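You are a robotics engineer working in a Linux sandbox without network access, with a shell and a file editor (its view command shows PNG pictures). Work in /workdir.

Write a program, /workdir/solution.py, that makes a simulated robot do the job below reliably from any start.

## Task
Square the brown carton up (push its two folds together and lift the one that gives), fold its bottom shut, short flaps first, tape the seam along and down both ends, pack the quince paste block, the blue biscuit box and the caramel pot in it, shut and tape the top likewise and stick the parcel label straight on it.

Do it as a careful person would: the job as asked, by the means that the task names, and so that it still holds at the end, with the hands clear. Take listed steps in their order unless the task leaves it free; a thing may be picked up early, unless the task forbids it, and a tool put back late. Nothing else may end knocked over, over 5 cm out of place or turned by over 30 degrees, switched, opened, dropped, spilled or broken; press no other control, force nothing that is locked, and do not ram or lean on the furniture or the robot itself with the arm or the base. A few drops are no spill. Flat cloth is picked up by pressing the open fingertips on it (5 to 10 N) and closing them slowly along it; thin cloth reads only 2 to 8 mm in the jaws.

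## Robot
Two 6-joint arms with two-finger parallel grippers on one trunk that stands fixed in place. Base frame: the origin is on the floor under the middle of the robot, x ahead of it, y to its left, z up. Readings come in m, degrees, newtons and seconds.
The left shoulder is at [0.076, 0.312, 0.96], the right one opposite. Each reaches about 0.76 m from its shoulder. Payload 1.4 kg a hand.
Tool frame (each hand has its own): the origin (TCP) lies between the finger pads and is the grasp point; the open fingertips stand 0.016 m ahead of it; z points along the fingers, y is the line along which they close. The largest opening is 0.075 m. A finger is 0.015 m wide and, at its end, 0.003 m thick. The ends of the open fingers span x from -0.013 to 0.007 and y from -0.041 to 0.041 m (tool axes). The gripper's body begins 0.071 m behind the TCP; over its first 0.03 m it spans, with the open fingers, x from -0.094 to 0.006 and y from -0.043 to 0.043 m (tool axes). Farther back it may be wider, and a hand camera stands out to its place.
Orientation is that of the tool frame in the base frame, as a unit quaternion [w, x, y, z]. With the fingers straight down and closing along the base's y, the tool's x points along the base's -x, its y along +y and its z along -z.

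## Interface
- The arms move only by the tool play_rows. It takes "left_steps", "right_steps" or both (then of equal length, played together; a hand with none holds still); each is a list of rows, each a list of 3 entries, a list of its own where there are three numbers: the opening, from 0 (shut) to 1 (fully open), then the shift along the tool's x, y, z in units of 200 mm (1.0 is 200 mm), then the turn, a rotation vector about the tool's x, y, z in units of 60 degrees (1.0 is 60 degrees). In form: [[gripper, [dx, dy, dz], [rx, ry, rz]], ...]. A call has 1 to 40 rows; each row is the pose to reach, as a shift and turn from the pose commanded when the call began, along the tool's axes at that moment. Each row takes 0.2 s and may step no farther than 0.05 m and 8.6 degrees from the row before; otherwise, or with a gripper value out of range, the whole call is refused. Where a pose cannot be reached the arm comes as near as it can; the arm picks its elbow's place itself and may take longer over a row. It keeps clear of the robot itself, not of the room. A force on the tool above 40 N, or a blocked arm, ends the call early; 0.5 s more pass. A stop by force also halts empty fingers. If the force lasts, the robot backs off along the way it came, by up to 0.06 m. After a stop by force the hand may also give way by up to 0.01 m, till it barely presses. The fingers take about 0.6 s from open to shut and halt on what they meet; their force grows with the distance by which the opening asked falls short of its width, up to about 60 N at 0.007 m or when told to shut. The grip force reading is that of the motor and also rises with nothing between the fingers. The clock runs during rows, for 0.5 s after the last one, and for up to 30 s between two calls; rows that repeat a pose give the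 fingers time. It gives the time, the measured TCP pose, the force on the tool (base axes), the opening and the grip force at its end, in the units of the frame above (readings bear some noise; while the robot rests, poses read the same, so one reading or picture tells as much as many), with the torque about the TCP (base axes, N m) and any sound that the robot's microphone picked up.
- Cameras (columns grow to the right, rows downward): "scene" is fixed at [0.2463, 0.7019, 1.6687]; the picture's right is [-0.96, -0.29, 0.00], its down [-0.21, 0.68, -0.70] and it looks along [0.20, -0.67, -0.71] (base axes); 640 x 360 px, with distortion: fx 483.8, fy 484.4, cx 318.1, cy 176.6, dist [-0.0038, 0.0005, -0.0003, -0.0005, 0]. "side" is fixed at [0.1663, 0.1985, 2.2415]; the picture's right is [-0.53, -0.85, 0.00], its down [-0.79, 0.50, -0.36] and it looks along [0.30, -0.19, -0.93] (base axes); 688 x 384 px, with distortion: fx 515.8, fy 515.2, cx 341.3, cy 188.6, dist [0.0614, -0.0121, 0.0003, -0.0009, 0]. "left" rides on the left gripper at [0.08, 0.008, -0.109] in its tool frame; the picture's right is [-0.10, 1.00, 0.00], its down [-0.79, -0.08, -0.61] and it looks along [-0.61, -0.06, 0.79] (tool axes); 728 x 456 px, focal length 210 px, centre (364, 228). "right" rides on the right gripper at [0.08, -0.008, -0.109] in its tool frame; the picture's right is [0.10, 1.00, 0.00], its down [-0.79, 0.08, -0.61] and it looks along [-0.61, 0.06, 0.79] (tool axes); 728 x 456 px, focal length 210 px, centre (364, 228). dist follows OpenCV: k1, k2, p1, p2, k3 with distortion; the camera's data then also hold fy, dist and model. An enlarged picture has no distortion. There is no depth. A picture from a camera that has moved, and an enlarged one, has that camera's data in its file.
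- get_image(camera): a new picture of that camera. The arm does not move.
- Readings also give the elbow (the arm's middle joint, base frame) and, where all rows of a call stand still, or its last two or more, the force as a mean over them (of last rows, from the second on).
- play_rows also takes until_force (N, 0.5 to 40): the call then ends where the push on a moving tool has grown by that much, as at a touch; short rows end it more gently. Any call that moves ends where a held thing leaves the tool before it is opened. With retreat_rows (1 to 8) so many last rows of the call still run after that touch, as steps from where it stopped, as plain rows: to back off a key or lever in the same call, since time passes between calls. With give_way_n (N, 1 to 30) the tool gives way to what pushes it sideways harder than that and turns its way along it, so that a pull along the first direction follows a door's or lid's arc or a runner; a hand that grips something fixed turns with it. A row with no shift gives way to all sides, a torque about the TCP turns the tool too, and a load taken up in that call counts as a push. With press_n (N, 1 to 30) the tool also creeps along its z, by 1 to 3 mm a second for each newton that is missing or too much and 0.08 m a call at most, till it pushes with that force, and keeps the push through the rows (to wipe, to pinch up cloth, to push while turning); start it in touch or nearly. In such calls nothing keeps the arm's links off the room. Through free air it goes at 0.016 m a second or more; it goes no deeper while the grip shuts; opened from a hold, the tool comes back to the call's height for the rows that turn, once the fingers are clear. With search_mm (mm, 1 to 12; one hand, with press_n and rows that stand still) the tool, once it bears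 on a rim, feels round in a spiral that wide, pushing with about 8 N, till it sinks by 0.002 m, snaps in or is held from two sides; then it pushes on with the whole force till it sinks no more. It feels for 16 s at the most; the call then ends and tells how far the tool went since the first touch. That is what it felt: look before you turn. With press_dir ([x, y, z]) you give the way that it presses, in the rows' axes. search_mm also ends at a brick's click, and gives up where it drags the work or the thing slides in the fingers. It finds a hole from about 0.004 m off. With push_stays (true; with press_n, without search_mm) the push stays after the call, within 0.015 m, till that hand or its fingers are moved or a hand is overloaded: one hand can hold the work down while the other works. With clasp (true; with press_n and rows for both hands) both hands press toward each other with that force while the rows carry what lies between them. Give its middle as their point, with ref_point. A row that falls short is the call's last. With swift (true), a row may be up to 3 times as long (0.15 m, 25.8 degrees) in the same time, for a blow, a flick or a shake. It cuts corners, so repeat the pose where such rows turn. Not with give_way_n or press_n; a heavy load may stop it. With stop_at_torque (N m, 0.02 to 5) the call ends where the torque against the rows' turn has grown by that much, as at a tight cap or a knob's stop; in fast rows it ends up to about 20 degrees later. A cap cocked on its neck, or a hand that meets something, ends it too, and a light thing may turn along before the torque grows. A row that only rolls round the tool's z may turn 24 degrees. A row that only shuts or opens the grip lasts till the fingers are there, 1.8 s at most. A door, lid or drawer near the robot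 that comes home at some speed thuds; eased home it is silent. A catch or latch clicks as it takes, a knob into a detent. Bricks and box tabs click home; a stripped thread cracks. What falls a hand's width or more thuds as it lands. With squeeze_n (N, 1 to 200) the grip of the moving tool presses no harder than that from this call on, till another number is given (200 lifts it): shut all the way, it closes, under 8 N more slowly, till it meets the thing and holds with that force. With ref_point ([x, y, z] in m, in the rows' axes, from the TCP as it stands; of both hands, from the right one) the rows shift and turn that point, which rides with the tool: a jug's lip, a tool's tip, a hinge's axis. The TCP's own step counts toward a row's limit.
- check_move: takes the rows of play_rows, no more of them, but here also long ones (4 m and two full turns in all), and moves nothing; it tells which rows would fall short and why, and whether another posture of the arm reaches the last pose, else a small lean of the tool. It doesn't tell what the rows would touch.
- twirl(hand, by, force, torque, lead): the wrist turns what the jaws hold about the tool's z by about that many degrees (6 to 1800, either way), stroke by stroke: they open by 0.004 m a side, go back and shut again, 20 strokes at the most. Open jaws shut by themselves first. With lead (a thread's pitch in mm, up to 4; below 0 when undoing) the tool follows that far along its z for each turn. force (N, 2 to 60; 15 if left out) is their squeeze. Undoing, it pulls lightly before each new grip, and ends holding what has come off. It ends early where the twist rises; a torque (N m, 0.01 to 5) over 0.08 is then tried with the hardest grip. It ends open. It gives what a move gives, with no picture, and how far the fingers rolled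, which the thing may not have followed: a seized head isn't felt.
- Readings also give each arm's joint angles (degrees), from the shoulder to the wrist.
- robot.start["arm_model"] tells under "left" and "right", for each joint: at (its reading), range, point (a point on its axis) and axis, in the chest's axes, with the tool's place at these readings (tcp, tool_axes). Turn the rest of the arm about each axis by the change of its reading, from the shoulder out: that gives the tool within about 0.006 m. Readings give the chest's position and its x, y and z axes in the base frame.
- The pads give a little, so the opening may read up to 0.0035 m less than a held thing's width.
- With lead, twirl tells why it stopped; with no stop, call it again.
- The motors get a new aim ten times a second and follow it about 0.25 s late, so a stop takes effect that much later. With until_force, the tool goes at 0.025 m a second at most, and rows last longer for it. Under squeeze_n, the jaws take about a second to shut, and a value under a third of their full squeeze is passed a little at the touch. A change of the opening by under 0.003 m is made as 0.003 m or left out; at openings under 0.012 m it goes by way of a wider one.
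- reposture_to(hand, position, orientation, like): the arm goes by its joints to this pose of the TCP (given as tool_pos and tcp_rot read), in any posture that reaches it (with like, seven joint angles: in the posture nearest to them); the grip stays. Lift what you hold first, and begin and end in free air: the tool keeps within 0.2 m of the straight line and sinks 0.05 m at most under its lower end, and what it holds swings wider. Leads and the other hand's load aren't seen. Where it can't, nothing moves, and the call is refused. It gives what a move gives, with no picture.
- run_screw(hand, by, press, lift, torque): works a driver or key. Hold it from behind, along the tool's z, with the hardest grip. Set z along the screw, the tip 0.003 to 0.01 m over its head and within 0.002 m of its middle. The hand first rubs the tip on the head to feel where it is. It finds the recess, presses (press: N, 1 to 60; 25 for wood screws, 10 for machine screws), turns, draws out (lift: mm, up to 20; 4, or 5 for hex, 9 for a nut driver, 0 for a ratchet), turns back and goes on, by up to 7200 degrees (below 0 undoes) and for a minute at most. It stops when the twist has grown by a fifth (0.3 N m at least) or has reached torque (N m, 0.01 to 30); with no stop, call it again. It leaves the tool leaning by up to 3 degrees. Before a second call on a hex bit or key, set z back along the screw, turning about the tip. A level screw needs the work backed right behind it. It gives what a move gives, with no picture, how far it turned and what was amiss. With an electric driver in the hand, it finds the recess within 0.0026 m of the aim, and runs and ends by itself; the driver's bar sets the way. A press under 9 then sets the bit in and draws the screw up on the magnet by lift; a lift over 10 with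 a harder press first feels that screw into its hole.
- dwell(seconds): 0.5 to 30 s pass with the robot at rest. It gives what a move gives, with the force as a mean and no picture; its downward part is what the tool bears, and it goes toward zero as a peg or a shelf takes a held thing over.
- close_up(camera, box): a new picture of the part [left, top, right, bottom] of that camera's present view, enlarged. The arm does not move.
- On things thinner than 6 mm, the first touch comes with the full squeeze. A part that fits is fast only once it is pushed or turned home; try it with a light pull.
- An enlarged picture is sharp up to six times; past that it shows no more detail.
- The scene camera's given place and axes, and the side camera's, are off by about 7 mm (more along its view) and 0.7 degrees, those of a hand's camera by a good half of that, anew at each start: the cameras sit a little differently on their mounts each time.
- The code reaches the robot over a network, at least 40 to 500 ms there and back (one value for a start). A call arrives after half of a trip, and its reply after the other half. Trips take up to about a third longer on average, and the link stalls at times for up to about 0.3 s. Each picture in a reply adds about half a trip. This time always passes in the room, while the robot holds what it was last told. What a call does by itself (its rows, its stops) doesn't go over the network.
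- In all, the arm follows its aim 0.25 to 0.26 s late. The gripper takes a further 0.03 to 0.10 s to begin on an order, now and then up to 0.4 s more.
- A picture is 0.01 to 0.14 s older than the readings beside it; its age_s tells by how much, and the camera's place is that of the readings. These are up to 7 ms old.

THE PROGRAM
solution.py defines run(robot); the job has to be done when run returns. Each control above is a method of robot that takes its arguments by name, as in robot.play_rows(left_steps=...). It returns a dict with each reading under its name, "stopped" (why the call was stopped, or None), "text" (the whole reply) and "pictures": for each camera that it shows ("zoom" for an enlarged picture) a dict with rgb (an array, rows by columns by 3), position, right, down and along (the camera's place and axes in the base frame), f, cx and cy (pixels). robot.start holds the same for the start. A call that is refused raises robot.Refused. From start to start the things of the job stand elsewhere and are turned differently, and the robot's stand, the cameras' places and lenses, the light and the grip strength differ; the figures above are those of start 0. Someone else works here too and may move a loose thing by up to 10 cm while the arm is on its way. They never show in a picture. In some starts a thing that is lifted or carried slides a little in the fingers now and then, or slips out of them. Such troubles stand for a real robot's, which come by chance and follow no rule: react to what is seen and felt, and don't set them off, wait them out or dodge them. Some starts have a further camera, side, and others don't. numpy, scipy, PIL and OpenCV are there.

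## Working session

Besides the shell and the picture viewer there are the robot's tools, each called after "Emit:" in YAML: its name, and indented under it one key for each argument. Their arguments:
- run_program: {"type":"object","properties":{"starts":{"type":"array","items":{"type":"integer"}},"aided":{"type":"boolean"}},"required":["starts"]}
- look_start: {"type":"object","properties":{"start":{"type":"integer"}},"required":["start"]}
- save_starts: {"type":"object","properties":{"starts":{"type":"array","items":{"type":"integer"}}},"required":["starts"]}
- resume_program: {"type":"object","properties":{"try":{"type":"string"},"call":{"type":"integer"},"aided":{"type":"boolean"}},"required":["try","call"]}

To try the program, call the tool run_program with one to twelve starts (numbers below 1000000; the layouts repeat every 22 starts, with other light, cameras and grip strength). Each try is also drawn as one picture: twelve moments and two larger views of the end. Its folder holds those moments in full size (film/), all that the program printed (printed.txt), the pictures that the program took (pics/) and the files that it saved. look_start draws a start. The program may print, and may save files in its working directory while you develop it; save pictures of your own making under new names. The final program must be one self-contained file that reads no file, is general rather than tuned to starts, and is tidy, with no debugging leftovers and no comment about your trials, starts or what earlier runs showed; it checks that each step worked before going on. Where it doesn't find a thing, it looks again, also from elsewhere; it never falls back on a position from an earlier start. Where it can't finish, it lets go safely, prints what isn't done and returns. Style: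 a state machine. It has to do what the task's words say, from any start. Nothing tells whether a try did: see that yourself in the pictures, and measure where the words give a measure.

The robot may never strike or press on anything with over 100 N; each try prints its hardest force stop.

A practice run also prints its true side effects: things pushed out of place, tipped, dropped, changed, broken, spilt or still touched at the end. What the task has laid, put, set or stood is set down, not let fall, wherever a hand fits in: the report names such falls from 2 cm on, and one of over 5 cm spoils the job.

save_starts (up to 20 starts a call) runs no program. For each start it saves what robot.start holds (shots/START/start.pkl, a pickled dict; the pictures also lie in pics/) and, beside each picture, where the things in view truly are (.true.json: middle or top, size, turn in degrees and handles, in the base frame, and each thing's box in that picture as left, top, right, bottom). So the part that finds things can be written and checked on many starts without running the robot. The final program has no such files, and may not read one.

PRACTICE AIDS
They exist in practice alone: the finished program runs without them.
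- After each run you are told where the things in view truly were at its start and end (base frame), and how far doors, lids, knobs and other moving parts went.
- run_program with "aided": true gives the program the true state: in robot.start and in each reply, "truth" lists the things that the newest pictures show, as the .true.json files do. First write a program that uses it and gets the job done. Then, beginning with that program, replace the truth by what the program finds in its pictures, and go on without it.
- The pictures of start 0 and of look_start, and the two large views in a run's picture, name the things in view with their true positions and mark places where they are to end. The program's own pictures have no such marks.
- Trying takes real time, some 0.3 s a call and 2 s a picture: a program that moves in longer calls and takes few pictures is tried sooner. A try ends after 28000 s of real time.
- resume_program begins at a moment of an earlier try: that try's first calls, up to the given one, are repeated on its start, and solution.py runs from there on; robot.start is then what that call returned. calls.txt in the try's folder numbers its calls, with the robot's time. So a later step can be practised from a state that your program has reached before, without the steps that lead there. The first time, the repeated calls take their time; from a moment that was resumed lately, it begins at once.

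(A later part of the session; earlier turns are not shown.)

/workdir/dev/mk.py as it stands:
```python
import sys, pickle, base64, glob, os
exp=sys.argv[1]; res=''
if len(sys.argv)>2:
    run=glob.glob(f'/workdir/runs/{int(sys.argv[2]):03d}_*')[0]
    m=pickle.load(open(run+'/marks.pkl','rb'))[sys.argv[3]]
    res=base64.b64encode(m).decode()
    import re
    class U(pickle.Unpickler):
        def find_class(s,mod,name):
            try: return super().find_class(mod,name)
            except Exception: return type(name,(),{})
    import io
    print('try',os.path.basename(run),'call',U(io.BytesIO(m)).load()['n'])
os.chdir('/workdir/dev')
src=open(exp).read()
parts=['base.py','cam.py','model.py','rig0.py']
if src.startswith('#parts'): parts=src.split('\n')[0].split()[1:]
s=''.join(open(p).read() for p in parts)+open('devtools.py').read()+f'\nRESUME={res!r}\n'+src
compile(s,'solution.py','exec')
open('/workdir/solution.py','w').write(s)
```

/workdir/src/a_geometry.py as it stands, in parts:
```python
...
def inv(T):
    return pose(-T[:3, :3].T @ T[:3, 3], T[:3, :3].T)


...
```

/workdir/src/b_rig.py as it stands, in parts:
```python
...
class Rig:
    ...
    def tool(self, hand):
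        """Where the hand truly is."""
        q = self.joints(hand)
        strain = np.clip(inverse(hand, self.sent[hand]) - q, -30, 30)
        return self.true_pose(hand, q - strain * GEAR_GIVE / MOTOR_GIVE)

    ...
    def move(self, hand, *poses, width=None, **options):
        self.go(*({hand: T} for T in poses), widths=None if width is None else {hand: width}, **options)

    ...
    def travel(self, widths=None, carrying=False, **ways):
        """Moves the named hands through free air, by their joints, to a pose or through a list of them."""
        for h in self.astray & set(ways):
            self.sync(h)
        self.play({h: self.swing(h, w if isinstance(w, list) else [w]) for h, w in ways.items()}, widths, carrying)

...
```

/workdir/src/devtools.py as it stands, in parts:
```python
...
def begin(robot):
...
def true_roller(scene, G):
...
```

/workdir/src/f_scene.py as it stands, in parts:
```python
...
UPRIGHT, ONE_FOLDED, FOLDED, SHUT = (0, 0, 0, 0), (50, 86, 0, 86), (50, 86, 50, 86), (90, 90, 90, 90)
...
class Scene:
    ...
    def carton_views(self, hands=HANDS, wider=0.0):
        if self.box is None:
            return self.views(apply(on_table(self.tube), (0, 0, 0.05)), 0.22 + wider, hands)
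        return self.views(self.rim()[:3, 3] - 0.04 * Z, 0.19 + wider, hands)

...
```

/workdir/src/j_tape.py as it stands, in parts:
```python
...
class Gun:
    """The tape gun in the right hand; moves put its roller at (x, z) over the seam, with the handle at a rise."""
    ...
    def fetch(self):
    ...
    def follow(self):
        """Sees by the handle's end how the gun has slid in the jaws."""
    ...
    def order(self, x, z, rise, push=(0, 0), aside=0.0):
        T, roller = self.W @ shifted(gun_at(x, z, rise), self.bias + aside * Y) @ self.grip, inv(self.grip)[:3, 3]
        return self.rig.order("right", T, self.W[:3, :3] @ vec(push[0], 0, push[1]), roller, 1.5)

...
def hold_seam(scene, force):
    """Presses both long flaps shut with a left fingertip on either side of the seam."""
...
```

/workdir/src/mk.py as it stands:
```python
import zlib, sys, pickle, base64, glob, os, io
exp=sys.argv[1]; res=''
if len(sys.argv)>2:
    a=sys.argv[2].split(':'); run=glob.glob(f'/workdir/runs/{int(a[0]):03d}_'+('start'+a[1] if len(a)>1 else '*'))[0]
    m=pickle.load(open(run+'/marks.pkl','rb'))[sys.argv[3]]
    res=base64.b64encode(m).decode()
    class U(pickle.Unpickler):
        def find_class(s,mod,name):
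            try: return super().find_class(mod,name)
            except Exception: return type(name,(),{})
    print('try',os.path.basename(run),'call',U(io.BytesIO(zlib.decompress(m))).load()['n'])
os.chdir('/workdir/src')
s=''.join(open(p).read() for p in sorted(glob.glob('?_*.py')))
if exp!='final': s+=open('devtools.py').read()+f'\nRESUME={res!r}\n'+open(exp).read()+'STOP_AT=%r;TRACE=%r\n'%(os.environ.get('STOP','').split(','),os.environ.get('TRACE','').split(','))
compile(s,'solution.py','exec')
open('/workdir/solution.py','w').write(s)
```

Emit:
run_program:
  starts: [23,24,30,31,34,36,39,43]
  aided: true

```text
start 23: the program ran to its end; ended at 986 s after 578 calls; force stops 0; side effects: none; picture: runs/095_start23/film.png
truly, at the start (base frame, m): brown carton middle [0.447, -0.064, 0.742], turned -113.0 degrees; quince paste block middle [0.468, 0.321, 0.758], turned 143.0 degrees; brown carton inside top [0.406, -0.047, 0.813], turned -113.0 degrees; blue biscuit box middle [0.396, 0.164, 0.761], turned 11.0 degrees; caramel pot middle [0.505, 0.212, 0.764], turned -101.0 degrees; parcel label middle [0.624, 0.188, 0.815], turned -119.0 degrees; brown carton back bottom flap middle [0.313, -0.159, 0.751], turned to 0.0 degrees (shut 90.0, open 0.0); brown carton back wall middle [0.392, -0.193, 0.751], turned to 178.0 degrees (shut 90.0, open 0.0); brown carton front bottom flap middle [0.368, -0.03, 0.742], turned to 0.0 degrees (shut 90.0, open 0.0); brown carton left bottom flap middle [0.385, 0.0, 0.748], turned to 0.0 degrees (shut 90.0, open 0.0); brown carton left wall middle [0.461, -0.032, 0.748], turned to 2.0 degrees (shut 90.0, open 0.0); brown carton back top flap middle [0.471, -0.227, 0.751], turned to 0.0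 degrees (shut 90.0, open 0.0); brown carton front top flap middle [0.527, -0.098, 0.742], turned to 0.0 degrees (shut 90.0, open 0.0); brown carton left top flap middle [0.537, -0.065, 0.748], turned to 0.0 degrees (shut 90.0, open 0.0); label feeder middle [0.647, 0.176, 0.777], turned -119.0 degrees; carton leaflet middle [0.746, -0.184, 0.873], turned -95.0 degrees
truly, at the end (base frame, m): brown carton middle [0.498, -0.109, 0.792], turned -8.0 degrees; quince paste block middle [0.51, -0.183, 0.806], turned -7.0 degrees; parcel label middle [0.493, -0.154, 0.845], turned -98.0 degrees; brown carton left top flap middle [0.418, -0.17, 0.839], turned to 89.9 degrees (shut 90.0, open 0.0); brown carton back top flap middle [0.484, -0.216, 0.843], turned to 90.2 degrees (shut 90.0, open 0.0); brown carton left wall middle [0.382, -0.165, 0.792], turned to 89.5 degrees (shut 90.0, open 0.0); brown carton back wall middle [0.479, -0.251, 0.792], turned to 90.5 degrees (shut 90.0, open 0.0); brown carton front top flap middle [0.493, -0.144, 0.843], turned to 90.2 degrees (shut 90.0, open 0.0); brown carton right top flap middle [0.559, -0.19, 0.839], turned to 89.9 degrees (shut 90.0, open 0.0); brown carton back bottom flap middle [0.484, -0.216, 0.742], turned to 90.0 degrees (shut 90.0, open 0.0); brown carton right wall middle [0.594, -0.194, 0.792], turned to 89.5 degrees (shut 90.0, open 0.0); label feeder middle [0.647, 0.176, 0.777], turned -119.0 degrees; red tape gun middle [0.52, -0.517, 0.769], turned 8.0 degrees; brown carton front bottom flap middle [0.493, -0.144, 0.742], turned to 90.0 degrees (shut 90.0, open 0.0); brown carton right bottom flap middle [0.559, -0.19, 0.745], turned to 89.7 degrees (shut 90.0, open 0.0)
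truly, parts that move: brown carton back bottom flap turns from 90 (shut) to 0 (open) degrees: 0 at the start, -13.1 to 90.4 on the way, 90 at the end; brown carton back wall turns from 90 (shut) to 0 (open) degrees: 178 at the start, 45 to 178 on the way, 90.5 at the end; brown carton front bottom flap turns from 90 (shut) to 0 (open) degrees: 0 at the start, 0 to 90.4 on the way, 90 at the end; brown carton left bottom flap turns from 90 (shut) to 0 (open) degrees: 0 at the start, 0 to 116.6 on the way, 89.7 at the end; brown carton left wall turns from 90 (shut) to 0 (open) degrees: 2 at the start, 2 to 135 on the way, 89.5 at the end; brown carton back top flap turns from 90 (shut) to 0 (open) degrees: 0 at the start, -13.6 to 90.4 on the way, 90.2 at the end; brown carton front top flap turns from 90 (shut) to 0 (open) degrees: 0 at the start, -18.7 to 90.4 on the way, 90.2 at the end; brown carton left top flap turns from 90 (shut) to 0 (open) degrees: 0 at the start, -74.2 to 117.9 on the way, 89.9 at the end
survey clear drag square stand first_flaps second_flap tape turn place flare pack !289[the carton has moved] recover pack pack pack spread first_flaps second_flap tape label smooth
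['squared', 'bottom taped', 'flared', 'caramel pot', 'biscuit box', 'quince paste block', 'top taped', 'labelled']

start 24: the program ran to its end; ended at 1021 s after 640 calls; force stops 0; side effects: none; picture: runs/095_start24/film.png
truly, at the start (base frame, m): brown carton middle [0.492, -0.266, 0.742], turned -84.0 degrees; quince paste block middle [0.4, -0.07, 0.758], turned 143.0 degrees; brown carton inside top [0.448, -0.271, 0.813], turned -84.0 degrees; blue biscuit box middle [0.526, 0.034, 0.761], turned -80.0 degrees; caramel pot middle [0.39, 0.123, 0.764], turned -27.0 degrees; parcel label middle [0.659, -0.113, 0.815], turned -70.0 degrees; brown carton front bottom flap middle [0.407, -0.275, 0.742], turned to 0.0 degrees (shut 90.0, open 0.0); brown carton left bottom flap middle [0.407, -0.24, 0.748], turned to 0.0 degrees (shut 90.0, open 0.0); brown carton back bottom flap middle [0.422, -0.415, 0.751], turned to 0.0 degrees (shut 90.0, open 0.0); brown carton left wall middle [0.488, -0.231, 0.748], turned to 2.0 degrees (shut 90.0, open 0.0); brown carton back wall middle [0.508, -0.405, 0.751], turned to 178.0 degrees (shut 90.0, open 0.0); brown carton left top flap middle [0.57, -0.222, 0.748], turned to 0.0 degrees (shut 90.0, open 0.0); brown carton front top flap middle [0.578, -0.256, 0.742], turned to 0.0 degrees (shut 90.0, open 0.0); brown carton back top flap middle [0.594, -0.395, 0.751], turned to 0.0 degrees (shut 90.0, open 0.0)
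truly, at the end (base frame, m): brown carton middle [0.518, -0.158, 0.792], turned -15.0 degrees; brown carton inside top [0.499, -0.227, 0.748], turned -15.0 degrees; blue biscuit box middle [0.533, -0.237, 0.768], turned 165.0 degrees; parcel label middle [0.503, -0.206, 0.845], turned -108.0 degrees; brown carton left top flap middle [0.43, -0.208, 0.839], turned to 89.9 degrees (shut 90.0, open 0.0); brown carton back top flap middle [0.49, -0.262, 0.843], turned to 90.2 degrees (shut 90.0, open 0.0); brown carton left wall middle [0.396, -0.199, 0.792], turned to 89.7 degrees (shut 90.0, open 0.0); brown carton back wall middle [0.48, -0.296, 0.792], turned to 90.3 degrees (shut 90.0, open 0.0); brown carton front top flap middle [0.508, -0.192, 0.843], turned to 90.2 degrees (shut 90.0, open 0.0); brown carton right top flap middle [0.568, -0.246, 0.839], turned to 89.9 degrees (shut 90.0, open 0.0); brown carton left bottom flap middle [0.43, -0.208, 0.745], turned to 89.7 degrees (shut 90.0, open 0.0); brown carton back bottom flap middle [0.49, -0.262, 0.742], turned to 90.0 degrees (shut 90.0, open 0.0); brown carton right wall middle [0.602, -0.256, 0.792], turned to 89.7 degrees (shut 90.0, open 0.0); brown carton front bottom flap middle [0.508, -0.192, 0.742], turned to 90.0 degrees (shut 90.0, open 0.0); brown carton right bottom flap middle [0.568, -0.246, 0.745], turned to 89.7 degrees (shut 90.0, open 0.0)
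truly, parts that move: brown carton front bottom flap turns from 90 (shut) to 0 (open) degrees: 0 at the start, -1 to 90.4 on the way, 90 at the end; brown carton left bottom flap turns from 90 (shut) to 0 (open) degrees: 0 at the start, 0 to 118.1 on the way, 89.7 at the end; brown carton back bottom flap turns from 90 (shut) to 0 (open) degrees: 0 at the start, -12 to 90.4 on the way, 90 at the end; brown carton left wall turns from 90 (shut) to 0 (open) degrees: 2 at the start, 2 to 135 on the way, 89.7 at the end; brown carton back wall turns from 90 (shut) to 0 (open) degrees: 178 at the start, 45 to 178 on the way, 90.3 at the end; brown carton left top flap turns from 90 (shut) to 0 (open) degrees: 0 at the start, -73.3 to 117.7 on the way, 89.9 at the end; brown carton front top flap turns from 90 (shut) to 0 (open) degrees: 0 at the start, -18.2 to 90.4 on the way, 90.2 at the end; brown carton back top flap turns from 90 (shut) to 0 (open) degrees: 0 at the start, -13.3 to 90.4 on the way, 90.2 at the end
survey clear drag square stand first_flaps second_flap tape turn place flare pack pack bring pack spread first_flaps second_flap tape !484[the gun has slipped] tape !512[the gun has slipped] tape label !616[the left hand can't get there] smooth
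['squared', 'bottom taped', 'flared', 'caramel pot', 'biscuit box', 'quince paste block', 'top taped', 'labelled']

start 30: the program ran to its end; ended at 1227 s after 720 calls; force stops 0; side effects: none; picture: runs/095_start30/film.png
truly, at the start (base frame, m): brown carton middle [0.541, -0.153, 0.742], turned -90.0 degrees; quince paste block middle [0.768, 0.151, 0.758], turned 88.0 degrees; brown carton inside top [0.496, -0.153, 0.813], turned -90.0 degrees; blue biscuit box middle [0.496, 0.056, 0.761], turned -56.0 degrees; caramel pot middle [0.485, 0.167, 0.764], turned -101.0 degrees; parcel label middle [0.756, -0.034, 0.815], turned -100.0 degrees; brown carton left bottom flap middle [0.458, -0.118, 0.748], turned to 0.0 degrees (shut 90.0, open 0.0); brown carton front bottom flap middle [0.454, -0.153, 0.742], turned to 0.0 degrees (shut 90.0, open 0.0); brown carton back bottom flap middle [0.455, -0.293, 0.751], turned to 0.0 degrees (shut 90.0, open 0.0); brown carton left wall middle [0.541, -0.118, 0.748], turned to 2.0 degrees (shut 90.0, open 0.0); brown carton back wall middle [0.541, -0.293, 0.751], turned to 178.0 degrees (shut 90.0, open 0.0); brown carton left top flap middle [0.623, -0.117, 0.748], turned to 0.0 degrees (shut 90.0, open 0.0); brown carton front top flap middle [0.627, -0.152, 0.742], turned to 0.0 degrees (shut 90.0, open 0.0); brown carton back top flap middle [0.628, -0.292, 0.751], turned to 0.0 degrees (shut 90.0, open 0.0)
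truly, at the end (base frame, m): brown carton middle [0.503, -0.152, 0.792], turned -14.0 degrees; quince paste block middle [0.529, -0.229, 0.807], turned -12.0 degrees; brown carton inside top [0.486, -0.221, 0.748], turned -14.0 degrees; blue biscuit box middle [0.517, -0.231, 0.768], turned -13.0 degrees; caramel pot middle [0.428, -0.21, 0.771], turned 95.0 degrees; parcel label middle [0.497, -0.193, 0.845], turned -103.0 degrees; brown carton left top flap middle [0.417, -0.205, 0.839], turned to 89.9 degrees (shut 90.0, open 0.0); brown carton back top flap middle [0.477, -0.257, 0.843], turned to 90.2 degrees (shut 90.0, open 0.0); brown carton left wall middle [0.382, -0.196, 0.792], turned to 89.9 degrees (shut 90.0, open 0.0); brown carton back wall middle [0.469, -0.291, 0.792], turned to 90.1 degrees (shut 90.0, open 0.0); brown carton front top flap middle [0.494, -0.186, 0.843], turned to 90.2 degrees (shut 90.0, open 0.0); brown carton right top flap middle [0.555, -0.238, 0.839], turned to 89.9 degrees (shut 90.0, open 0.0); brown carton left bottom flap middle [0.417, -0.205, 0.745], turned to 89.7 degrees (shut 90.0, open 0.0); brown carton back bottom flap middle [0.477, -0.257, 0.742], turned to 90.0 degrees (shut 90.0, open 0.0); brown carton right wall middle [0.59, -0.247, 0.792], turned to 89.9 degrees (shut 90.0, open 0.0); brown carton front bottom flap middle [0.494, -0.186, 0.742], turned to 90.0 degrees (shut 90.0, open 0.0)
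truly, parts that move: brown carton left bottom flap turns from 90 (shut) to 0 (open) degrees: 0 at the start, -0.1 to 118.1 on the way, 89.7 at the end; brown carton front bottom flap turns from 90 (shut) to 0 (open) degrees: 0 at the start, -2 to 90.4 on the way, 90 at the end; brown carton back bottom flap turns from 90 (shut) to 0 (open) degrees: 0 at the start, -11.8 to 90.4 on the way, 90 at the end; brown carton left wall turns from 90 (shut) to 0 (open) degrees: 2 at the start, 2 to 135 on the way, 89.9 at the end; brown carton back wall turns from 90 (shut) to 0 (open) degrees: 178 at the start, 45 to 178 on the way, 90.1 at the end; brown carton left top flap turns from 90 (shut) to 0 (open) degrees: 0 at the start, -70.3 to 113.4 on the way, 89.9 at the end; brown carton front top flap turns from 90 (shut) to 0 (open) degrees: 0 at the start, -15.2 to 90.4 on the way, 90.2 at the end; brown carton back top flap turns from 90 (shut) to 0 (open) degrees: 0 at the start, -13 to 90.4 on the way, 90.2 at the end
survey clear drag square stand first_flaps second_flap tape turn !353[the right hand can't get there] turn !372[the right hand can't get there] turn !393[the right hand can't get there] turn !412[the right hand can't get there] turn place flare pack pack pack spread first_flaps second_flap tape !666[the tape doesn't stick] label smooth
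['squared', 'bottom taped', 'flared', 'caramel pot', 'biscuit box', 'quince paste block', 'top taped', 'labelled']

start 31: the program ran to its end; ended at 704 s after 426 calls; force stops 0; side effects: none; picture: runs/095_start31/film.png
truly, at the start (base frame, m): brown carton middle [0.526, -0.291, 0.742], turned -65.0 degrees; quince paste block middle [0.567, -0.072, 0.758], turned 159.0 degrees; brown carton inside top [0.485, -0.31, 0.813], turned -65.0 degrees; blue biscuit box middle [0.532, 0.201, 0.761], turned -177.0 degrees; caramel pot middle [0.506, 0.053, 0.764], turned 170.0 degrees; parcel label middle [0.722, 0.013, 0.815], turned -65.0 degrees; brown carton left bottom flap middle [0.436, -0.294, 0.748], turned to 0.0 degrees (shut 90.0, open 0.0); brown carton front bottom flap middle [0.448, -0.328, 0.742], turned to 0.0 degrees (shut 90.0, open 0.0); brown carton left wall middle [0.511, -0.259, 0.748], turned to 2.0 degrees (shut 90.0, open 0.0); brown carton left top flap middle [0.585, -0.224, 0.748], turned to 0.0 degrees (shut 90.0, open 0.0); brown carton back bottom flap middle [0.507, -0.454, 0.751], turned to 0.0 degrees (shut 90.0, open 0.0); brown carton front top flap middle [0.604, -0.254, 0.742], turned to 0.0 degrees (shut 90.0, open 0.0); brown carton right bottom flap middle [0.526, -0.484, 0.744], turned to -0.0 degrees (shut 90.0, open 0.0); brown carton back wall middle [0.585, -0.418, 0.751], turned to 178.0 degrees (shut 90.0, open 0.0); brown carton right wall middle [0.6, -0.45, 0.744], turned to 2.0 degrees (shut 90.0, open 0.0)
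truly, at the end (base frame, m): brown carton middle [0.491, -0.231, 0.861], turned 159.0 degrees; quince paste block middle [0.721, 0.256, 0.758], turned 180.0 degrees; brown carton inside top [0.465, -0.298, 0.906], turned 159.0 degrees; blue biscuit box middle [0.539, 0.257, 0.761], turned -180.0 degrees; caramel pot middle [0.433, 0.256, 0.764], turned -56.0 degrees; parcel label middle [0.722, 0.013, 0.815], turned -65.0 degrees; brown carton right bottom flap middle [0.399, -0.273, 0.908], turned to 89.9 degrees (shut 90.0, open 0.0); brown carton back bottom flap middle [0.452, -0.332, 0.912], turned to 90.2 degrees (shut 90.0, open 0.0); brown carton right wall middle [0.365, -0.26, 0.861], turned to 89.9 degrees (shut 90.0, open 0.0); brown carton front bottom flap middle [0.478, -0.264, 0.912], turned to 90.2 degrees (shut 90.0, open 0.0); brown carton back wall middle [0.44, -0.365, 0.861], turned to 90.1 degrees (shut 90.0, open 0.0); brown carton left bottom flap middle [0.532, -0.323, 0.908], turned to 89.9 degrees (shut 90.0, open 0.0); brown carton right top flap middle [0.366, -0.26, 0.779], turned to 0.0 degrees (shut 90.0, open 0.0); brown carton left wall middle [0.565, -0.336, 0.861], turned to 89.9 degrees (shut 90.0, open 0.0); brown carton back top flap middle [0.44, -0.365, 0.775], turned to 0.8 degrees (shut 90.0, open 0.0); brown carton front top flap middle [0.491, -0.231, 0.775], turned to 0.7 degrees (shut 90.0, open 0.0)
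truly, parts that move: brown carton left bottom flap turns from 90 (shut) to 0 (open) degrees: 0 at the start, 0 to 117.9 on the way, 89.9 at the end; brown carton front bottom flap turns from 90 (shut) to 0 (open) degrees: 0 at the start, 0 to 90.3 on the way, 90.2 at the end; brown carton left wall turns from 90 (shut) to 0 (open) degrees: 2 at the start, 2 to 135 on the way, 89.9 at the end; brown carton left top flap turns from 90 (shut) to 0 (open) degrees: 0 at the start, 0 to 3.1 on the way, 1 at the end; brown carton back bottom flap turns from 90 (shut) to 0 (open) degrees: 0 at the start, -11.5 to 90.4 on the way, 90.2 at the end; brown carton front top flap turns from 90 (shut) to 0 (open) degrees: 0 at the start, 0 to 4.5 on the way, 0.7 at the end; brown carton right bottom flap turns from 90 (shut) to 0 (open) degrees: -0 at the start, -0 to 117.3 on the way, 89.9 at the end; brown carton back wall turns from 90 (shut) to 0 (open) degrees: 178 at the start, 45 to 178 on the way, 90.1 at the end
survey clear drag square stand first_flaps second_flap tape !248[the tape doesn't stick] tape !278[the gun has slipped] tape !313[stopped in row 39 (left hand): the arm was blocked (hand on ] tape !343[the gun has slipped] tape !374[the gun has slipped] tape !409[stopped in row 38 (left hand): the arm was blocked (hand on ]
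['squared']

start 34: the program ran to its end; ended at 1248 s after 743 calls; force stops 0; side effects: none; picture: runs/095_start34/film.png
truly, at the start (base frame, m): brown carton middle [0.411, -0.28, 0.742], turned -92.0 degrees; quince paste block middle [0.375, -0.099, 0.758], turned 145.0 degrees; brown carton inside top [0.367, -0.279, 0.813], turned -92.0 degrees; blue biscuit box middle [0.512, -0.082, 0.761], turned -44.0 degrees; caramel pot middle [0.483, 0.109, 0.764], turned -102.0 degrees; parcel label middle [0.651, -0.144, 0.815], turned -88.0 degrees; brown carton left bottom flap middle [0.33, -0.242, 0.748], turned to 0.0 degrees (shut 90.0, open 0.0); brown carton front bottom flap middle [0.325, -0.277, 0.742], turned to 0.0 degrees (shut 90.0, open 0.0); brown carton left wall middle [0.413, -0.245, 0.748], turned to 2.0 degrees (shut 90.0, open 0.0); brown carton back bottom flap middle [0.32, -0.417, 0.751], turned to 0.0 degrees (shut 90.0, open 0.0); brown carton back wall middle [0.406, -0.42, 0.751], turned to 178.0 degrees (shut 90.0, open 0.0); brown carton left top flap middle [0.495, -0.248, 0.748], turned to 0.0 degrees (shut 90.0, open 0.0); brown carton front top flap middle [0.498, -0.284, 0.742], turned to 0.0 degrees (shut 90.0, open 0.0); brown carton right bottom flap middle [0.322, -0.452, 0.744], turned to -0.0 degrees (shut 90.0, open 0.0); brown carton right wall middle [0.405, -0.455, 0.744], turned to 2.0 degrees (shut 90.0, open 0.0); brown carton back top flap middle [0.492, -0.423, 0.751], turned to 0.0 degrees (shut 90.0, open 0.0)
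truly, at the end (base frame, m): brown carton middle [0.543, -0.264, 0.792], turned 12.0 degrees; quince paste block middle [0.57, -0.332, 0.806], turned 11.0 degrees; brown carton inside top [0.558, -0.334, 0.748], turned 12.0 degrees; blue biscuit box middle [0.594, -0.33, 0.768], turned -169.0 degrees; caramel pot middle [0.499, -0.365, 0.771], turned -133.0 degrees; parcel label middle [0.654, -0.147, 0.815], turned -86.0 degrees; brown carton left top flap middle [0.489, -0.349, 0.841], turned to 87.0 degrees (shut 90.0, open 0.0); brown carton front top flap middle [0.549, -0.291, 0.866], turned to 50.7 degrees (shut 90.0, open 0.0); brown carton left wall middle [0.454, -0.357, 0.792], turned to 89.6 degrees (shut 90.0, open 0.0); brown carton back top flap middle [0.569, -0.384, 0.872], turned to 36.4 degrees (shut 90.0, open 0.0); brown carton left bottom flap middle [0.489, -0.349, 0.745], turned to 89.7 degrees (shut 90.0, open 0.0); brown carton right top flap middle [0.628, -0.32, 0.841], turned to 86.5 degrees (shut 90.0, open 0.0); brown carton back wall middle [0.574, -0.405, 0.792], turned to 90.4 degrees (shut 90.0, open 0.0); brown carton front bottom flap middle [0.551, -0.299, 0.742], turned to 90.0 degrees (shut 90.0, open 0.0); brown carton back bottom flap middle [0.566, -0.37, 0.742], turned to 90.0 degrees (shut 90.0, open 0.0)
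truly, parts that move: brown carton left bottom flap turns from 90 (shut) to 0 (open) degrees: 0 at the start, 0 to 117.9 on the way, 89.7 at the end; brown carton front bottom flap turns from 90 (shut) to 0 (open) degrees: 0 at the start, 0 to 90.4 on the way, 90 at the end; brown carton left wall turns from 90 (shut) to 0 (open) degrees: 2 at the start, 2 to 135 on the way, 89.6 at the end; brown carton back bottom flap turns from 90 (shut) to 0 (open) degrees: 0 at the start, -12 to 90.4 on the way, 90 at the end; brown carton back wall turns from 90 (shut) to 0 (open) degrees: 178 at the start, 45 to 178 on the way, 90.4 at the end; brown carton left top flap turns from 90 (shut) to 0 (open) degrees: 0 at the start, -78.2 to 117.4 on the way, 87 at the end; brown carton front top flap turns from 90 (shut) to 0 (open) degrees: 0 at the start, -17.3 to 90.4 on the way, 50.7 at the end; brown carton right bottom flap turns from 90 (shut) to 0 (open) degrees: -0 at the start, -0 to 117.5 on the way, 89.7 at the end
survey clear drag square stand first_flaps second_flap tape turn place flare pack pack pack spread first_flaps second_flap tape !460[stopped in row 38 (left hand): the arm was blocked (hand on ] tape !509[stopped in row 5 (left hand): the arm was blocked (hand on s] tape !557[stopped in row 5 (left hand): the arm was blocked (hand on s] tape !605[stopped in row 5 (left hand): the arm was blocked (hand on s] tape !686[the tape doesn't stick] tape !726[stopped in row 40 (left hand): the arm was blocked (hand on ]
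['squared', 'bottom taped', 'flared', 'caramel pot', 'biscuit box', 'quince paste block']

start 36: the program ran to its end; ended at 847 s after 558 calls; force stops 0; side effects: none; picture: runs/095_start36/film.png
truly, at the start (base frame, m): brown carton middle [0.475, -0.18, 0.742], turned -90.0 degrees; quince paste block middle [0.586, 0.156, 0.758], turned 172.0 degrees; brown carton inside top [0.43, -0.18, 0.813], turned -90.0 degrees; blue biscuit box middle [0.396, 0.177, 0.761], turned 178.0 degrees; caramel pot middle [0.63, -0.091, 0.764], turned -176.0 degrees; parcel label middle [0.665, 0.01, 0.815], turned -90.0 degrees; brown carton back bottom flap middle [0.389, -0.32, 0.751], turned to 0.0 degrees (shut 90.0, open 0.0); brown carton front bottom flap middle [0.389, -0.18, 0.742], turned to 0.0 degrees (shut 90.0, open 0.0); brown carton right bottom flap middle [0.392, -0.355, 0.744], turned to -0.0 degrees (shut 90.0, open 0.0); brown carton back wall middle [0.475, -0.32, 0.751], turned to 178.0 degrees (shut 90.0, open 0.0); brown carton left bottom flap middle [0.393, -0.145, 0.748], turned to 0.0 degrees (shut 90.0, open 0.0); brown carton right wall middle [0.475, -0.355, 0.744], turned to 2.0 degrees (shut 90.0, open 0.0); brown carton left wall middle [0.475, -0.145, 0.748], turned to 2.0 degrees (shut 90.0, open 0.0); brown carton back top flap middle [0.561, -0.32, 0.751], turned to 0.0 degrees (shut 90.0, open 0.0); brown carton right top flap middle [0.557, -0.355, 0.744], turned to -0.0 degrees (shut 90.0, open 0.0); brown carton front top flap middle [0.561, -0.18, 0.742], turned to 0.0 degrees (shut 90.0, open 0.0)
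truly, at the end (base frame, m): brown carton middle [0.407, -0.089, 0.861], turned 170.0 degrees; quince paste block middle [0.55, 0.242, 0.758], turned 179.0 degrees; brown carton inside top [0.394, -0.16, 0.906], turned 170.0 degrees; blue biscuit box middle [0.528, 0.329, 0.761], turned 179.0 degrees; caramel pot middle [0.351, 0.336, 0.764], turned -176.0 degrees; parcel label middle [0.665, 0.01, 0.815], turned -90.0 degrees; brown carton back bottom flap middle [0.385, -0.203, 0.934], turned to 52.3 degrees (shut 90.0, open 0.0); brown carton back wall middle [0.38, -0.231, 0.861], turned to 90.2 degrees (shut 90.0, open 0.0); brown carton right bottom flap middle [0.323, -0.147, 0.91], turned to 87.0 degrees (shut 90.0, open 0.0); brown carton front bottom flap middle [0.401, -0.117, 0.934], turned to 52.2 degrees (shut 90.0, open 0.0); brown carton left bottom flap middle [0.463, -0.173, 0.91], turned to 87.0 degrees (shut 90.0, open 0.0); brown carton right wall middle [0.288, -0.141, 0.861], turned to 89.8 degrees (shut 90.0, open 0.0); brown carton left wall middle [0.498, -0.18, 0.861], turned to 89.8 degrees (shut 90.0, open 0.0); brown carton back top flap middle [0.38, -0.23, 0.775], turned to 1.1 degrees (shut 90.0, open 0.0); brown carton right top flap middle [0.288, -0.14, 0.779], turned to 0.0 degrees (shut 90.0, open 0.0); brown carton left top flap middle [0.498, -0.179, 0.779], turned to 0.9 degrees (shut 90.0, open 0.0)
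truly, parts that move: brown carton back bottom flap turns from 90 (shut) to 0 (open) degrees: 0 at the start, -11.8 to 90.3 on the way, 52.3 at the end; brown carton front bottom flap turns from 90 (shut) to 0 (open) degrees: 0 at the start, -1.2 to 90.3 on the way, 52.2 at the end; brown carton right bottom flap turns from 90 (shut) to 0 (open) degrees: -0 at the start, -0 to 117.4 on the way, 87 at the end; brown carton back wall turns from 90 (shut) to 0 (open) degrees: 178 at the start, 45 to 178 on the way, 90.2 at the end; brown carton left bottom flap turns from 90 (shut) to 0 (open) degrees: 0 at the start, 0 to 117.3 on the way, 87 at the end; brown carton right wall turns from 90 (shut) to 0 (open) degrees: 2 at the start, 2 to 135 on the way, 89.8 at the end; brown carton left wall turns from 90 (shut) to 0 (open) degrees: 2 at the start, 2 to 135 on the way, 89.8 at the end; brown carton back top flap turns from 90 (shut) to 0 (open) degrees: 0 at the start, -2.4 to 6.2 on the way, 1.1 at the end
survey clear !83[the caramel pot has moved] recover clear !122[the caramel pot has moved] recover clear !161[the caramel pot has moved] recover clear drag square stand first_flaps second_flap tape !342[the tape doesn't stick] tape !371[the gun has slipped] tape !400[the gun has slipped] tape !447[the tape doesn't stick] tape !494[the tape doesn't stick] tape !541[the tape doesn't stick]
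['squared']

start 39: the program ran to its end; ended at 978 s after 592 calls; force stops 0; side effects: none; picture: runs/095_start39/film.png
truly, at the start (base frame, m): brown carton middle [0.452, -0.148, 0.742], turned -76.0 degrees; quince paste block middle [0.464, 0.109, 0.758], turned -156.0 degrees; brown carton inside top [0.409, -0.16, 0.813], turned -76.0 degrees; blue biscuit box middle [0.675, 0.213, 0.761], turned -93.0 degrees; caramel pot middle [0.479, 0.22, 0.764], turned 71.0 degrees; parcel label middle [0.67, 0.068, 0.815], turned -93.0 degrees; brown carton left bottom flap middle [0.364, -0.135, 0.748], turned to 0.0 degrees (shut 90.0, open 0.0); brown carton front bottom flap middle [0.369, -0.17, 0.742], turned to 0.0 degrees (shut 90.0, open 0.0); brown carton left wall middle [0.444, -0.114, 0.748], turned to 2.0 degrees (shut 90.0, open 0.0); brown carton back bottom flap middle [0.403, -0.305, 0.751], turned to 0.0 degrees (shut 90.0, open 0.0); brown carton left top flap middle [0.523, -0.094, 0.748], turned to 0.0 degrees (shut 90.0, open 0.0); brown carton front top flap middle [0.536, -0.127, 0.742], turned to 0.0 degrees (shut 90.0, open 0.0); brown carton back wall middle [0.487, -0.284, 0.751], turned to 178.0 degrees (shut 90.0, open 0.0); brown carton back top flap middle [0.571, -0.263, 0.751], turned to 0.0 degrees (shut 90.0, open 0.0)
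truly, at the end (base frame, m): brown carton middle [0.501, -0.097, 0.792], turned -8.0 degrees; quince paste block middle [0.516, -0.17, 0.806], turned -8.0 degrees; brown carton inside top [0.491, -0.168, 0.748], turned -8.0 degrees; blue biscuit box middle [0.521, -0.17, 0.768], turned -7.0 degrees; caramel pot middle [0.428, -0.16, 0.771], turned 78.0 degrees; parcel label middle [0.495, -0.144, 0.846], turned -98.0 degrees; brown carton left top flap middle [0.421, -0.158, 0.839], turned to 89.9 degrees (shut 90.0, open 0.0); brown carton back top flap middle [0.487, -0.204, 0.843], turned to 90.2 degrees (shut 90.0, open 0.0); brown carton back wall middle [0.482, -0.239, 0.792], turned to 90.4 degrees (shut 90.0, open 0.0); brown carton left wall middle [0.386, -0.154, 0.792], turned to 89.6 degrees (shut 90.0, open 0.0); brown carton front top flap middle [0.496, -0.132, 0.843], turned to 90.3 degrees (shut 90.0, open 0.0); brown carton right top flap middle [0.562, -0.178, 0.839], turned to 89.9 degrees (shut 90.0, open 0.0); brown carton left bottom flap middle [0.421, -0.158, 0.745], turned to 89.7 degrees (shut 90.0, open 0.0); brown carton back bottom flap middle [0.487, -0.204, 0.742], turned to 90.0 degrees (shut 90.0, open 0.0); brown carton right wall middle [0.597, -0.183, 0.792], turned to 89.6 degrees (shut 90.0, open 0.0); brown carton front bottom flap middle [0.496, -0.132, 0.742], turned to 90.0 degrees (shut 90.0, open 0.0)
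truly, parts that move: brown carton left bottom flap turns from 90 (shut) to 0 (open) degrees: 0 at the start, 0 to 117.2 on the way, 89.7 at the end; brown carton front bottom flap turns from 90 (shut) to 0 (open) degrees: 0 at the start, -1 to 90.3 on the way, 90 at the end; brown carton left wall turns from 90 (shut) to 0 (open) degrees: 2 at the start, 2 to 135 on the way, 89.6 at the end; brown carton back bottom flap turns from 90 (shut) to 0 (open) degrees: 0 at the start, -12.4 to 90.4 on the way, 90 at the end; brown carton left top flap turns from 90 (shut) to 0 (open) degrees: 0 at the start, -73.8 to 117.5 on the way, 89.9 at the end; brown carton front top flap turns from 90 (shut) to 0 (open) degrees: 0 at the start, -18.1 to 90.4 on the way, 90.3 at the end; brown carton back wall turns from 90 (shut) to 0 (open) degrees: 178 at the start, 45 to 178 on the way, 90.4 at the end; brown carton back top flap turns from 90 (shut) to 0 (open) degrees: 0 at the start, -12.7 to 90.4 on the way, 90.2 at the end
survey clear drag square stand first_flaps second_flap tape turn place flare pack pack !354[stopped in row 6 (left hand): the held thing left the tool; ] recover pack pack spread first_flaps second_flap tape label smooth
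['squared', 'bottom taped', 'flared', 'caramel pot', 'biscuit box', 'quince paste block', 'top taped', 'labelled']

start 43: the program ran to its end; ended at 1171 s after 569 calls; force stops 0; side effects: none; picture: runs/095_start43/film.png
truly, at the start (base frame, m): brown carton middle [0.455, -0.134, 0.742], turned -63.0 degrees; quince paste block middle [0.389, 0.071, 0.758], turned 145.0 degrees; brown carton inside top [0.415, -0.154, 0.813], turned -63.0 degrees; blue biscuit box middle [0.535, 0.156, 0.761], turned 152.0 degrees; caramel pot middle [0.389, 0.191, 0.764], turned -143.0 degrees; parcel label middle [0.668, 0.186, 0.815], turned -100.0 degrees; brown carton left bottom flap middle [0.366, -0.14, 0.748], turned to 0.0 degrees (shut 90.0, open 0.0); brown carton front bottom flap middle [0.378, -0.173, 0.742], turned to 0.0 degrees (shut 90.0, open 0.0); brown carton left wall middle [0.439, -0.103, 0.748], turned to 2.0 degrees (shut 90.0, open 0.0); brown carton back bottom flap middle [0.441, -0.298, 0.751], turned to 0.0 degrees (shut 90.0, open 0.0); brown carton back wall middle [0.518, -0.259, 0.751], turned to 178.0 degrees (shut 90.0, open 0.0); brown carton right bottom flap middle [0.46, -0.327, 0.744], turned to -0.0 degrees (shut 90.0, open 0.0); brown carton left top flap middle [0.513, -0.065, 0.748], turned to 0.0 degrees (shut 90.0, open 0.0); brown carton front top flap middle [0.532, -0.095, 0.742], turned to 0.0 degrees (shut 90.0, open 0.0); brown carton right wall middle [0.534, -0.29, 0.744], turned to 2.0 degrees (shut 90.0, open 0.0); brown carton back top flap middle [0.595, -0.22, 0.751], turned to 0.0 degrees (shut 90.0, open 0.0)
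truly, at the end (base frame, m): brown carton middle [0.5, -0.106, 0.792], turned -10.0 degrees; quince paste block middle [0.507, -0.181, 0.806], turned -10.0 degrees; brown carton inside top [0.488, -0.177, 0.748], turned -10.0 degrees; blue biscuit box middle [0.516, -0.18, 0.768], turned -10.0 degrees; caramel pot middle [0.425, -0.169, 0.771], turned -134.0 degrees; parcel label middle [0.493, -0.15, 0.845], turned -100.0 degrees; brown carton left top flap middle [0.418, -0.165, 0.839], turned to 89.9 degrees (shut 90.0, open 0.0); brown carton back top flap middle [0.482, -0.212, 0.843], turned to 90.2 degrees (shut 90.0, open 0.0); brown carton back wall middle [0.476, -0.248, 0.792], turned to 90.2 degrees (shut 90.0, open 0.0); brown carton left wall middle [0.383, -0.159, 0.792], turned to 89.8 degrees (shut 90.0, open 0.0); brown carton front top flap middle [0.494, -0.141, 0.843], turned to 90.3 degrees (shut 90.0, open 0.0); brown carton right top flap middle [0.558, -0.189, 0.839], turned to 89.9 degrees (shut 90.0, open 0.0); brown carton left bottom flap middle [0.418, -0.165, 0.745], turned to 89.7 degrees (shut 90.0, open 0.0); brown carton back bottom flap middle [0.482, -0.212, 0.742], turned to 90.0 degrees (shut 90.0, open 0.0); brown carton right wall middle [0.593, -0.195, 0.792], turned to 89.8 degrees (shut 90.0, open 0.0); brown carton front bottom flap middle [0.494, -0.141, 0.742], turned to 90.0 degrees (shut 90.0, open 0.0)
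truly, parts that move: brown carton left bottom flap turns from 90 (shut) to 0 (open) degrees: 0 at the start, 0 to 117.8 on the way, 89.7 at the end; brown carton front bottom flap turns from 90 (shut) to 0 (open) degrees: 0 at the start, 0 to 90.4 on the way, 90 at the end; brown carton left wall turns from 90 (shut) to 0 (open) degrees: 2 at the start, 2 to 135 on the way, 89.8 at the end; brown carton back bottom flap turns from 90 (shut) to 0 (open) degrees: 0 at the start, -11.4 to 90.4 on the way, 90 at the end; brown carton back wall turns from 90 (shut) to 0 (open) degrees: 178 at the start, 45 to 178 on the way, 90.2 at the end; brown carton right bottom flap turns from 90 (shut) to 0 (open) degrees: -0 at the start, -0 to 117.8 on the way, 89.7 at the end; brown carton left top flap turns from 90 (shut) to 0 (open) degrees: 0 at the start, -74.3 to 117.7 on the way, 89.9 at the end; brown carton front top flap turns from 90 (shut) to 0 (open) degrees: 0 at the start, -17.1 to 90.4 on the way, 90.3 at the end
survey clear drag square stand first_flaps second_flap tape !241[stopped in row 5 (right hand): the held thing left the tool;] return_gun return_gun turn place flare pack pack pack spread first_flaps second_flap tape label smooth
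['squared', 'bottom taped', 'flared', 'caramel pot', 'biscuit box', 'quince paste block', 'top taped', 'labelled']
```

```bash
cd /workdir/runs; grep -v '^ *$' 095_start36/log.txt | sed -n '/MARK second_flap/,$p' | cut -c1-330 | head -34
```

```text
MARK second_flap288 t411
   spot (0.43,-0.18,-10.00) 10.0
   confirm (-0,1,0) 0.93
slid (-1,2,-0)
   box (440,-184,-11,91,51,88,51,88) e (-7,-1,1,0,0,-3,1,-3)  a0.97
MARK tape312 t463
 slid (-0.2,0.9,1.8) [[85.  9.]] R(120,-149,30)T(118,-156,30,50,0,-2)
   confirm (-3,0,0) 0.91
   hold (-62,-8,5)
   held box (440,-180,-12,90,90,90,90,90) e (-7,-5,1,1,-0,0,-0,0)  
   seen (-9,-5,-2)
 slid (-0.2,1.0,2.6) [[78.  9.]] R(138,3,-35)T(128,-13,-32,80,-1,-2)
 130,-44(130,2,-46)0 120,-44(129,1,-43)0 120,-44(129,0,-43)0 120,-44(128,-0,-43)0 120,-44(126,-1,-43)0
   at trouble L p(367,-174,932) e(21,-81,123) 24.9d F(-8,2,25) o30.0 | R p(539,-216,1071) e(33,-20,-16) 27.7d F(16,-4,-2) o22.2
 T: sq89.7 bb=90 fb=90 lb=90 rb=90 p(441,-180,861) x(0.00,0.00,-1.00) y(0.98,-0.21,0.00)
tape: the tape doesn't stick
   taped (0.0,0.0,0.0,0.0,0.0,0.0,0.0,0.0,0.0,0.0,0.0,0.0)
   box (427,-176,-11,90,52,87,52,87) e (-7,-1,1,0,-0,-2,1,-2)  a0.96
MARK tape359 t538
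 slid (0.0,0.1,9.7) [[66.  5.]] R(120,-151,30)T(118,-142,32,49,3,-5)
   at trouble L p(323,268,1058) e(-1,-1,1) 0.8d F(0,-0,0) o44.5 | R p(410,-327,1116) e(-2,-3,-24) 6.0d F(1,-4,-2) o21.9
 T: sq89.7 bb=52 fb=52 lb=87 rb=87 p(428,-176,861) x(0.00,-0.00,-1.00) y(0.98,-0.19,0.00)
tape: the gun has slipped
   taped (0.0,0.0,0.0,0.0,0.0,0.0,0.0,0.0,0.0,0.0,0.0,0.0)
   box (427,-176,-11,90,52,87,52,87) e (-8,-1,1,0,-1,-3,1,-1)  a0.96
MARK tape388 t582
 slid (7.8,0.4,17.5) [[24. 33.]] R(122,-155,29)T(111,-78,38,47,16,-17)
   at trouble L p(322,271,1057) e(-2,2,1) 0.3d F(1,1,2) o59.5 | R p(411,-328,1115) e(-1,-5,-25) 6.4d F(3,-5,-2) o21.9
 T: sq89.7 bb=52 fb=52 lb=87 rb=87 p(428,-176,861) x(0.00,-0.00,-1.00) y(0.98,-0.19,0.00)
tape: the gun has slipped
   taped (0.0,0.0,0.0,0.0,0.0,0.0,0.0,0.0,0.0,0.0,0.0,0.0)
   box (427,-176,-11,90,52,87,52,87) e (-7,-1,0,0,-0,-4,1,-1)  a0.96
MARK tape417 t626
 slid (-0.5,-0.5,1.7) [[87.  9.]] R(120,-151,30)T(120,-159,32,49,1,-1)
```

```bash
cd /workdir/runs; sed -n 141,152p ../src/devtools.py | cut -c1-300; sed -n 164,170p ../src/devtools.py | cut -c1-200;  grep -v '^ *$' 095_start36/log.txt | sed -n '/MARK tape417/,$p' | grep "slid\|^ 130\|seen\|held" | cut -c1-200; echo; for d in 095_* 090_*; do echo $d $(grep -A1 '^   seen' $d/log.txt | grep -o 'R(.*' | tr '\n' ' '); done
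```

```text
def true_roller(scene, G):
    rig = scene.rig; rig.robot.fresh = {}; rig.robot.get_image(camera='scene'); th = rig.robot.fresh
    t = th.get('red tape gun'); S0 = rig.tool('right') @ inv(G)
    if t is None: return '(?)'
    def res(x):
        S = S0 @ pose(x[:3], Rotation.from_rotvec(x[3:]).as_matrix())
        return np.r_[apply(S, GUN_MIDDLE) - t['centre'], apply(S, GUN_MIDDLE + vec(-0.0934, -0.017, 0)) - t['handles'][0],
                     0.001 * (math.degrees(math.acos(S[2, 2])) - t['tilt']), 0.001 * wrap(heading(S[:3, 0]) - t['yaw']) * math.hypot(S[0, 0], S[1, 0]), 0.02 * x[3]]
    x = least_squares(res, np.zeros(6)).x
    b, z, _ = true_box(th, scene.box[2]); S = inv(placed(b[0], b[1], z, b[2])) @ S0 @ pose(x[:3], Rotation.from_rotvec(x[3:]).as_matrix())
    return 'T' + fm([*(1000 * S[:3, 3]), math.degrees(math.atan2(-S[2, 0], S[2, 1])), heading(cross(Z, S[:3, 2])), math.degrees(math.asin(S[2, 2]))])

def _fl(self):
    try: _follow(self)
    finally: print(' R' + fm(1000 * self.roller()) + true_roller(self.scene, self.grip))
Gun.follow = _fl
 slid (-0.5,-0.5,1.7) [[87.  9.]] R(120,-151,30)T(120,-159,32,49,1,-1)
   held box (427,-173,-11,90,90,90,90,90) e (-8,-4,0,0,-0,0,-0,0)  
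   seen (-10,-5,-2)
 slid (-0.5,0.0,1.2) [[86.  9.]] R(138,1,-36)T(130,-16,-33,79,-0,-1)
 130,-44(129,0,-45)0 120,-44(129,2,-43)0 120,-44(129,0,-41)0 120,-44(129,-0,-42)0 120,-44(127,-1,-43)0
 slid (-0.8,0.6,1.9) [[84. 10.]] R(120,-150,31)T(117,-158,32,50,1,-1)
   held box (418,-170,-12,90,90,90,90,90) e (-8,-4,1,0,-0,0,-0,0)  
   seen (-10,-5,-1)
 slid (-0.5,0.6,1.1) [[85.  9.]] R(139,2,-36)T(127,-14,-33,80,-0,-1)
 130,-44(131,1,-46)0 120,-44(129,2,-42)0 120,-44(129,1,-42)0 120,-44(129,1,-41)0 120,-44(126,0,-43)0
 slid (-1.6,0.9,3.0) [[80.  9.]] R(119,-149,28)T(117,-156,29,50,0,-2)
   held box (405,-163,-11,90,90,90,90,90) e (-7,-4,0,0,-0,0,-0,0)  
   seen (-11,-5,-1)
 slid (0.8,1.5,4.2) [[80.  8.]] R(139,3,-37)T(129,-14,-34,79,-1,-2)
 130,-44(131,1,-45)0 120,-44(130,1,-41)0 120,-44(131,1,-41)0 120,-44(130,0,-42)0 120,-44(124,-0,-44)0

095_start23 R(138,3,-37)T(137,-4,-31,79,-1,-2) R(140,-2,-38)T(133,0,-35,79,-1,-2)
095_start24 R(142,1,-38)T(140,-6,-34,78,-0,-1) R(139,3,-40)T(136,-2,-37,79,-0,-1)
095_start30 R(140,1,-39)T(141,4,-35,79,0,-2) R(135,0,-30)T(139,1,-26,79,-1,-2)
095_start31 R(139,2,-34)T(142,-12,-31,78,-1,-0)
095_start34 R(138,1,-41)T(138,-5,-37,79,1,-1) R(141,4,-36)T(141,1,-31,80,1,-1) R(140,2,-35)T(144,-3,-29,79,1,-1) R(141,-0,-40)T(142,-4,-35,79,1,-1) R(142,-0,-39)T(144,-4,-34,79,1,-1)
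095_start36 R(138,3,-35)T(128,-13,-32,80,-1,-2) R(138,1,-36)T(130,-16,-33,79,-0,-1) R(139,2,-36)T(127,-14,-33,80,-0,-1) R(139,3,-37)T(129,-14,-34,79,-1,-2)
095_start39 R(139,0,-37)T(140,6,-33,79,0,-4) R(138,0,-41)T(137,0,-38,79,-2,-2)
095_start43 R(142,2,-38)T(142,-4,-32,79,-1,-1) R(138,1,-36)T(138,-3,-31,79,0,-1)
090_start10
090_start11 R(139,1,-36)T(139,-6,-33,80,0,-1) R(137,0,-35)T(138,-0,-30,78,-1,-1)
090_start14
090_start16 R(140,1,-37)T(140,-1,-35,79,-0,-2) R(141,3,-39)T(135,-2,-40,79,0,-1)
090_start17 R(142,3,-40)T(142,-1,-37,79,-1,-1)
090_start18 R(140,3,-37)T(141,-0,-33,79,-0,-1)
090_start19 R(141,-1,-34)T(146,-3,-35,80,-0,-1) R(141,1,-38)T(147,3,-40,77,-3,-2)
090_start7 R(139,-1,-37)T(159,-0,-31,79,-3,-1) R(140,-0,-36)T(158,-2,-42,81,-1,-0)
```

```bash
cd /workdir/src; cat > x9.py <<'E'
def run(robot):
    scene,rig,extra=begin(robot)
    gun = Gun(scene); gun.fetch()
    scene.rig.travel(carrying=True, right=gun.order(0.12, 0.03, 50, aside=-0.15))
    holding = hold_seam(scene, 23); scene.box[4:] = SHUT
    out=[]
    def shot():
        gun.follow(); V=scene.carton_views(); out.append(([dict(v.__dict__) for v in V],dict(rig.robot.th),rig.tool('right')@inv(gun.grip),scene.box.copy(),true_roller(scene,gun.grip)))
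    rig.move("right", gun.order(0.15, 0.03, 64), gun.order(0.135, 0.022, 80), step=0.02); shot()
    rig.move("right", gun.order(0.14, -0.04, 80), step=0.02); shot()
    rig.move("right", gun.order(0.135, 0.03, 80), gun.order(0.07, 0.03, 78), step=0.02); shot()
    pickle.dump(out,open('g.pkl','wb'))
E
python3 mk.py x9.py 95:36 tape312
```

```text
try 095_start36 call 312
```

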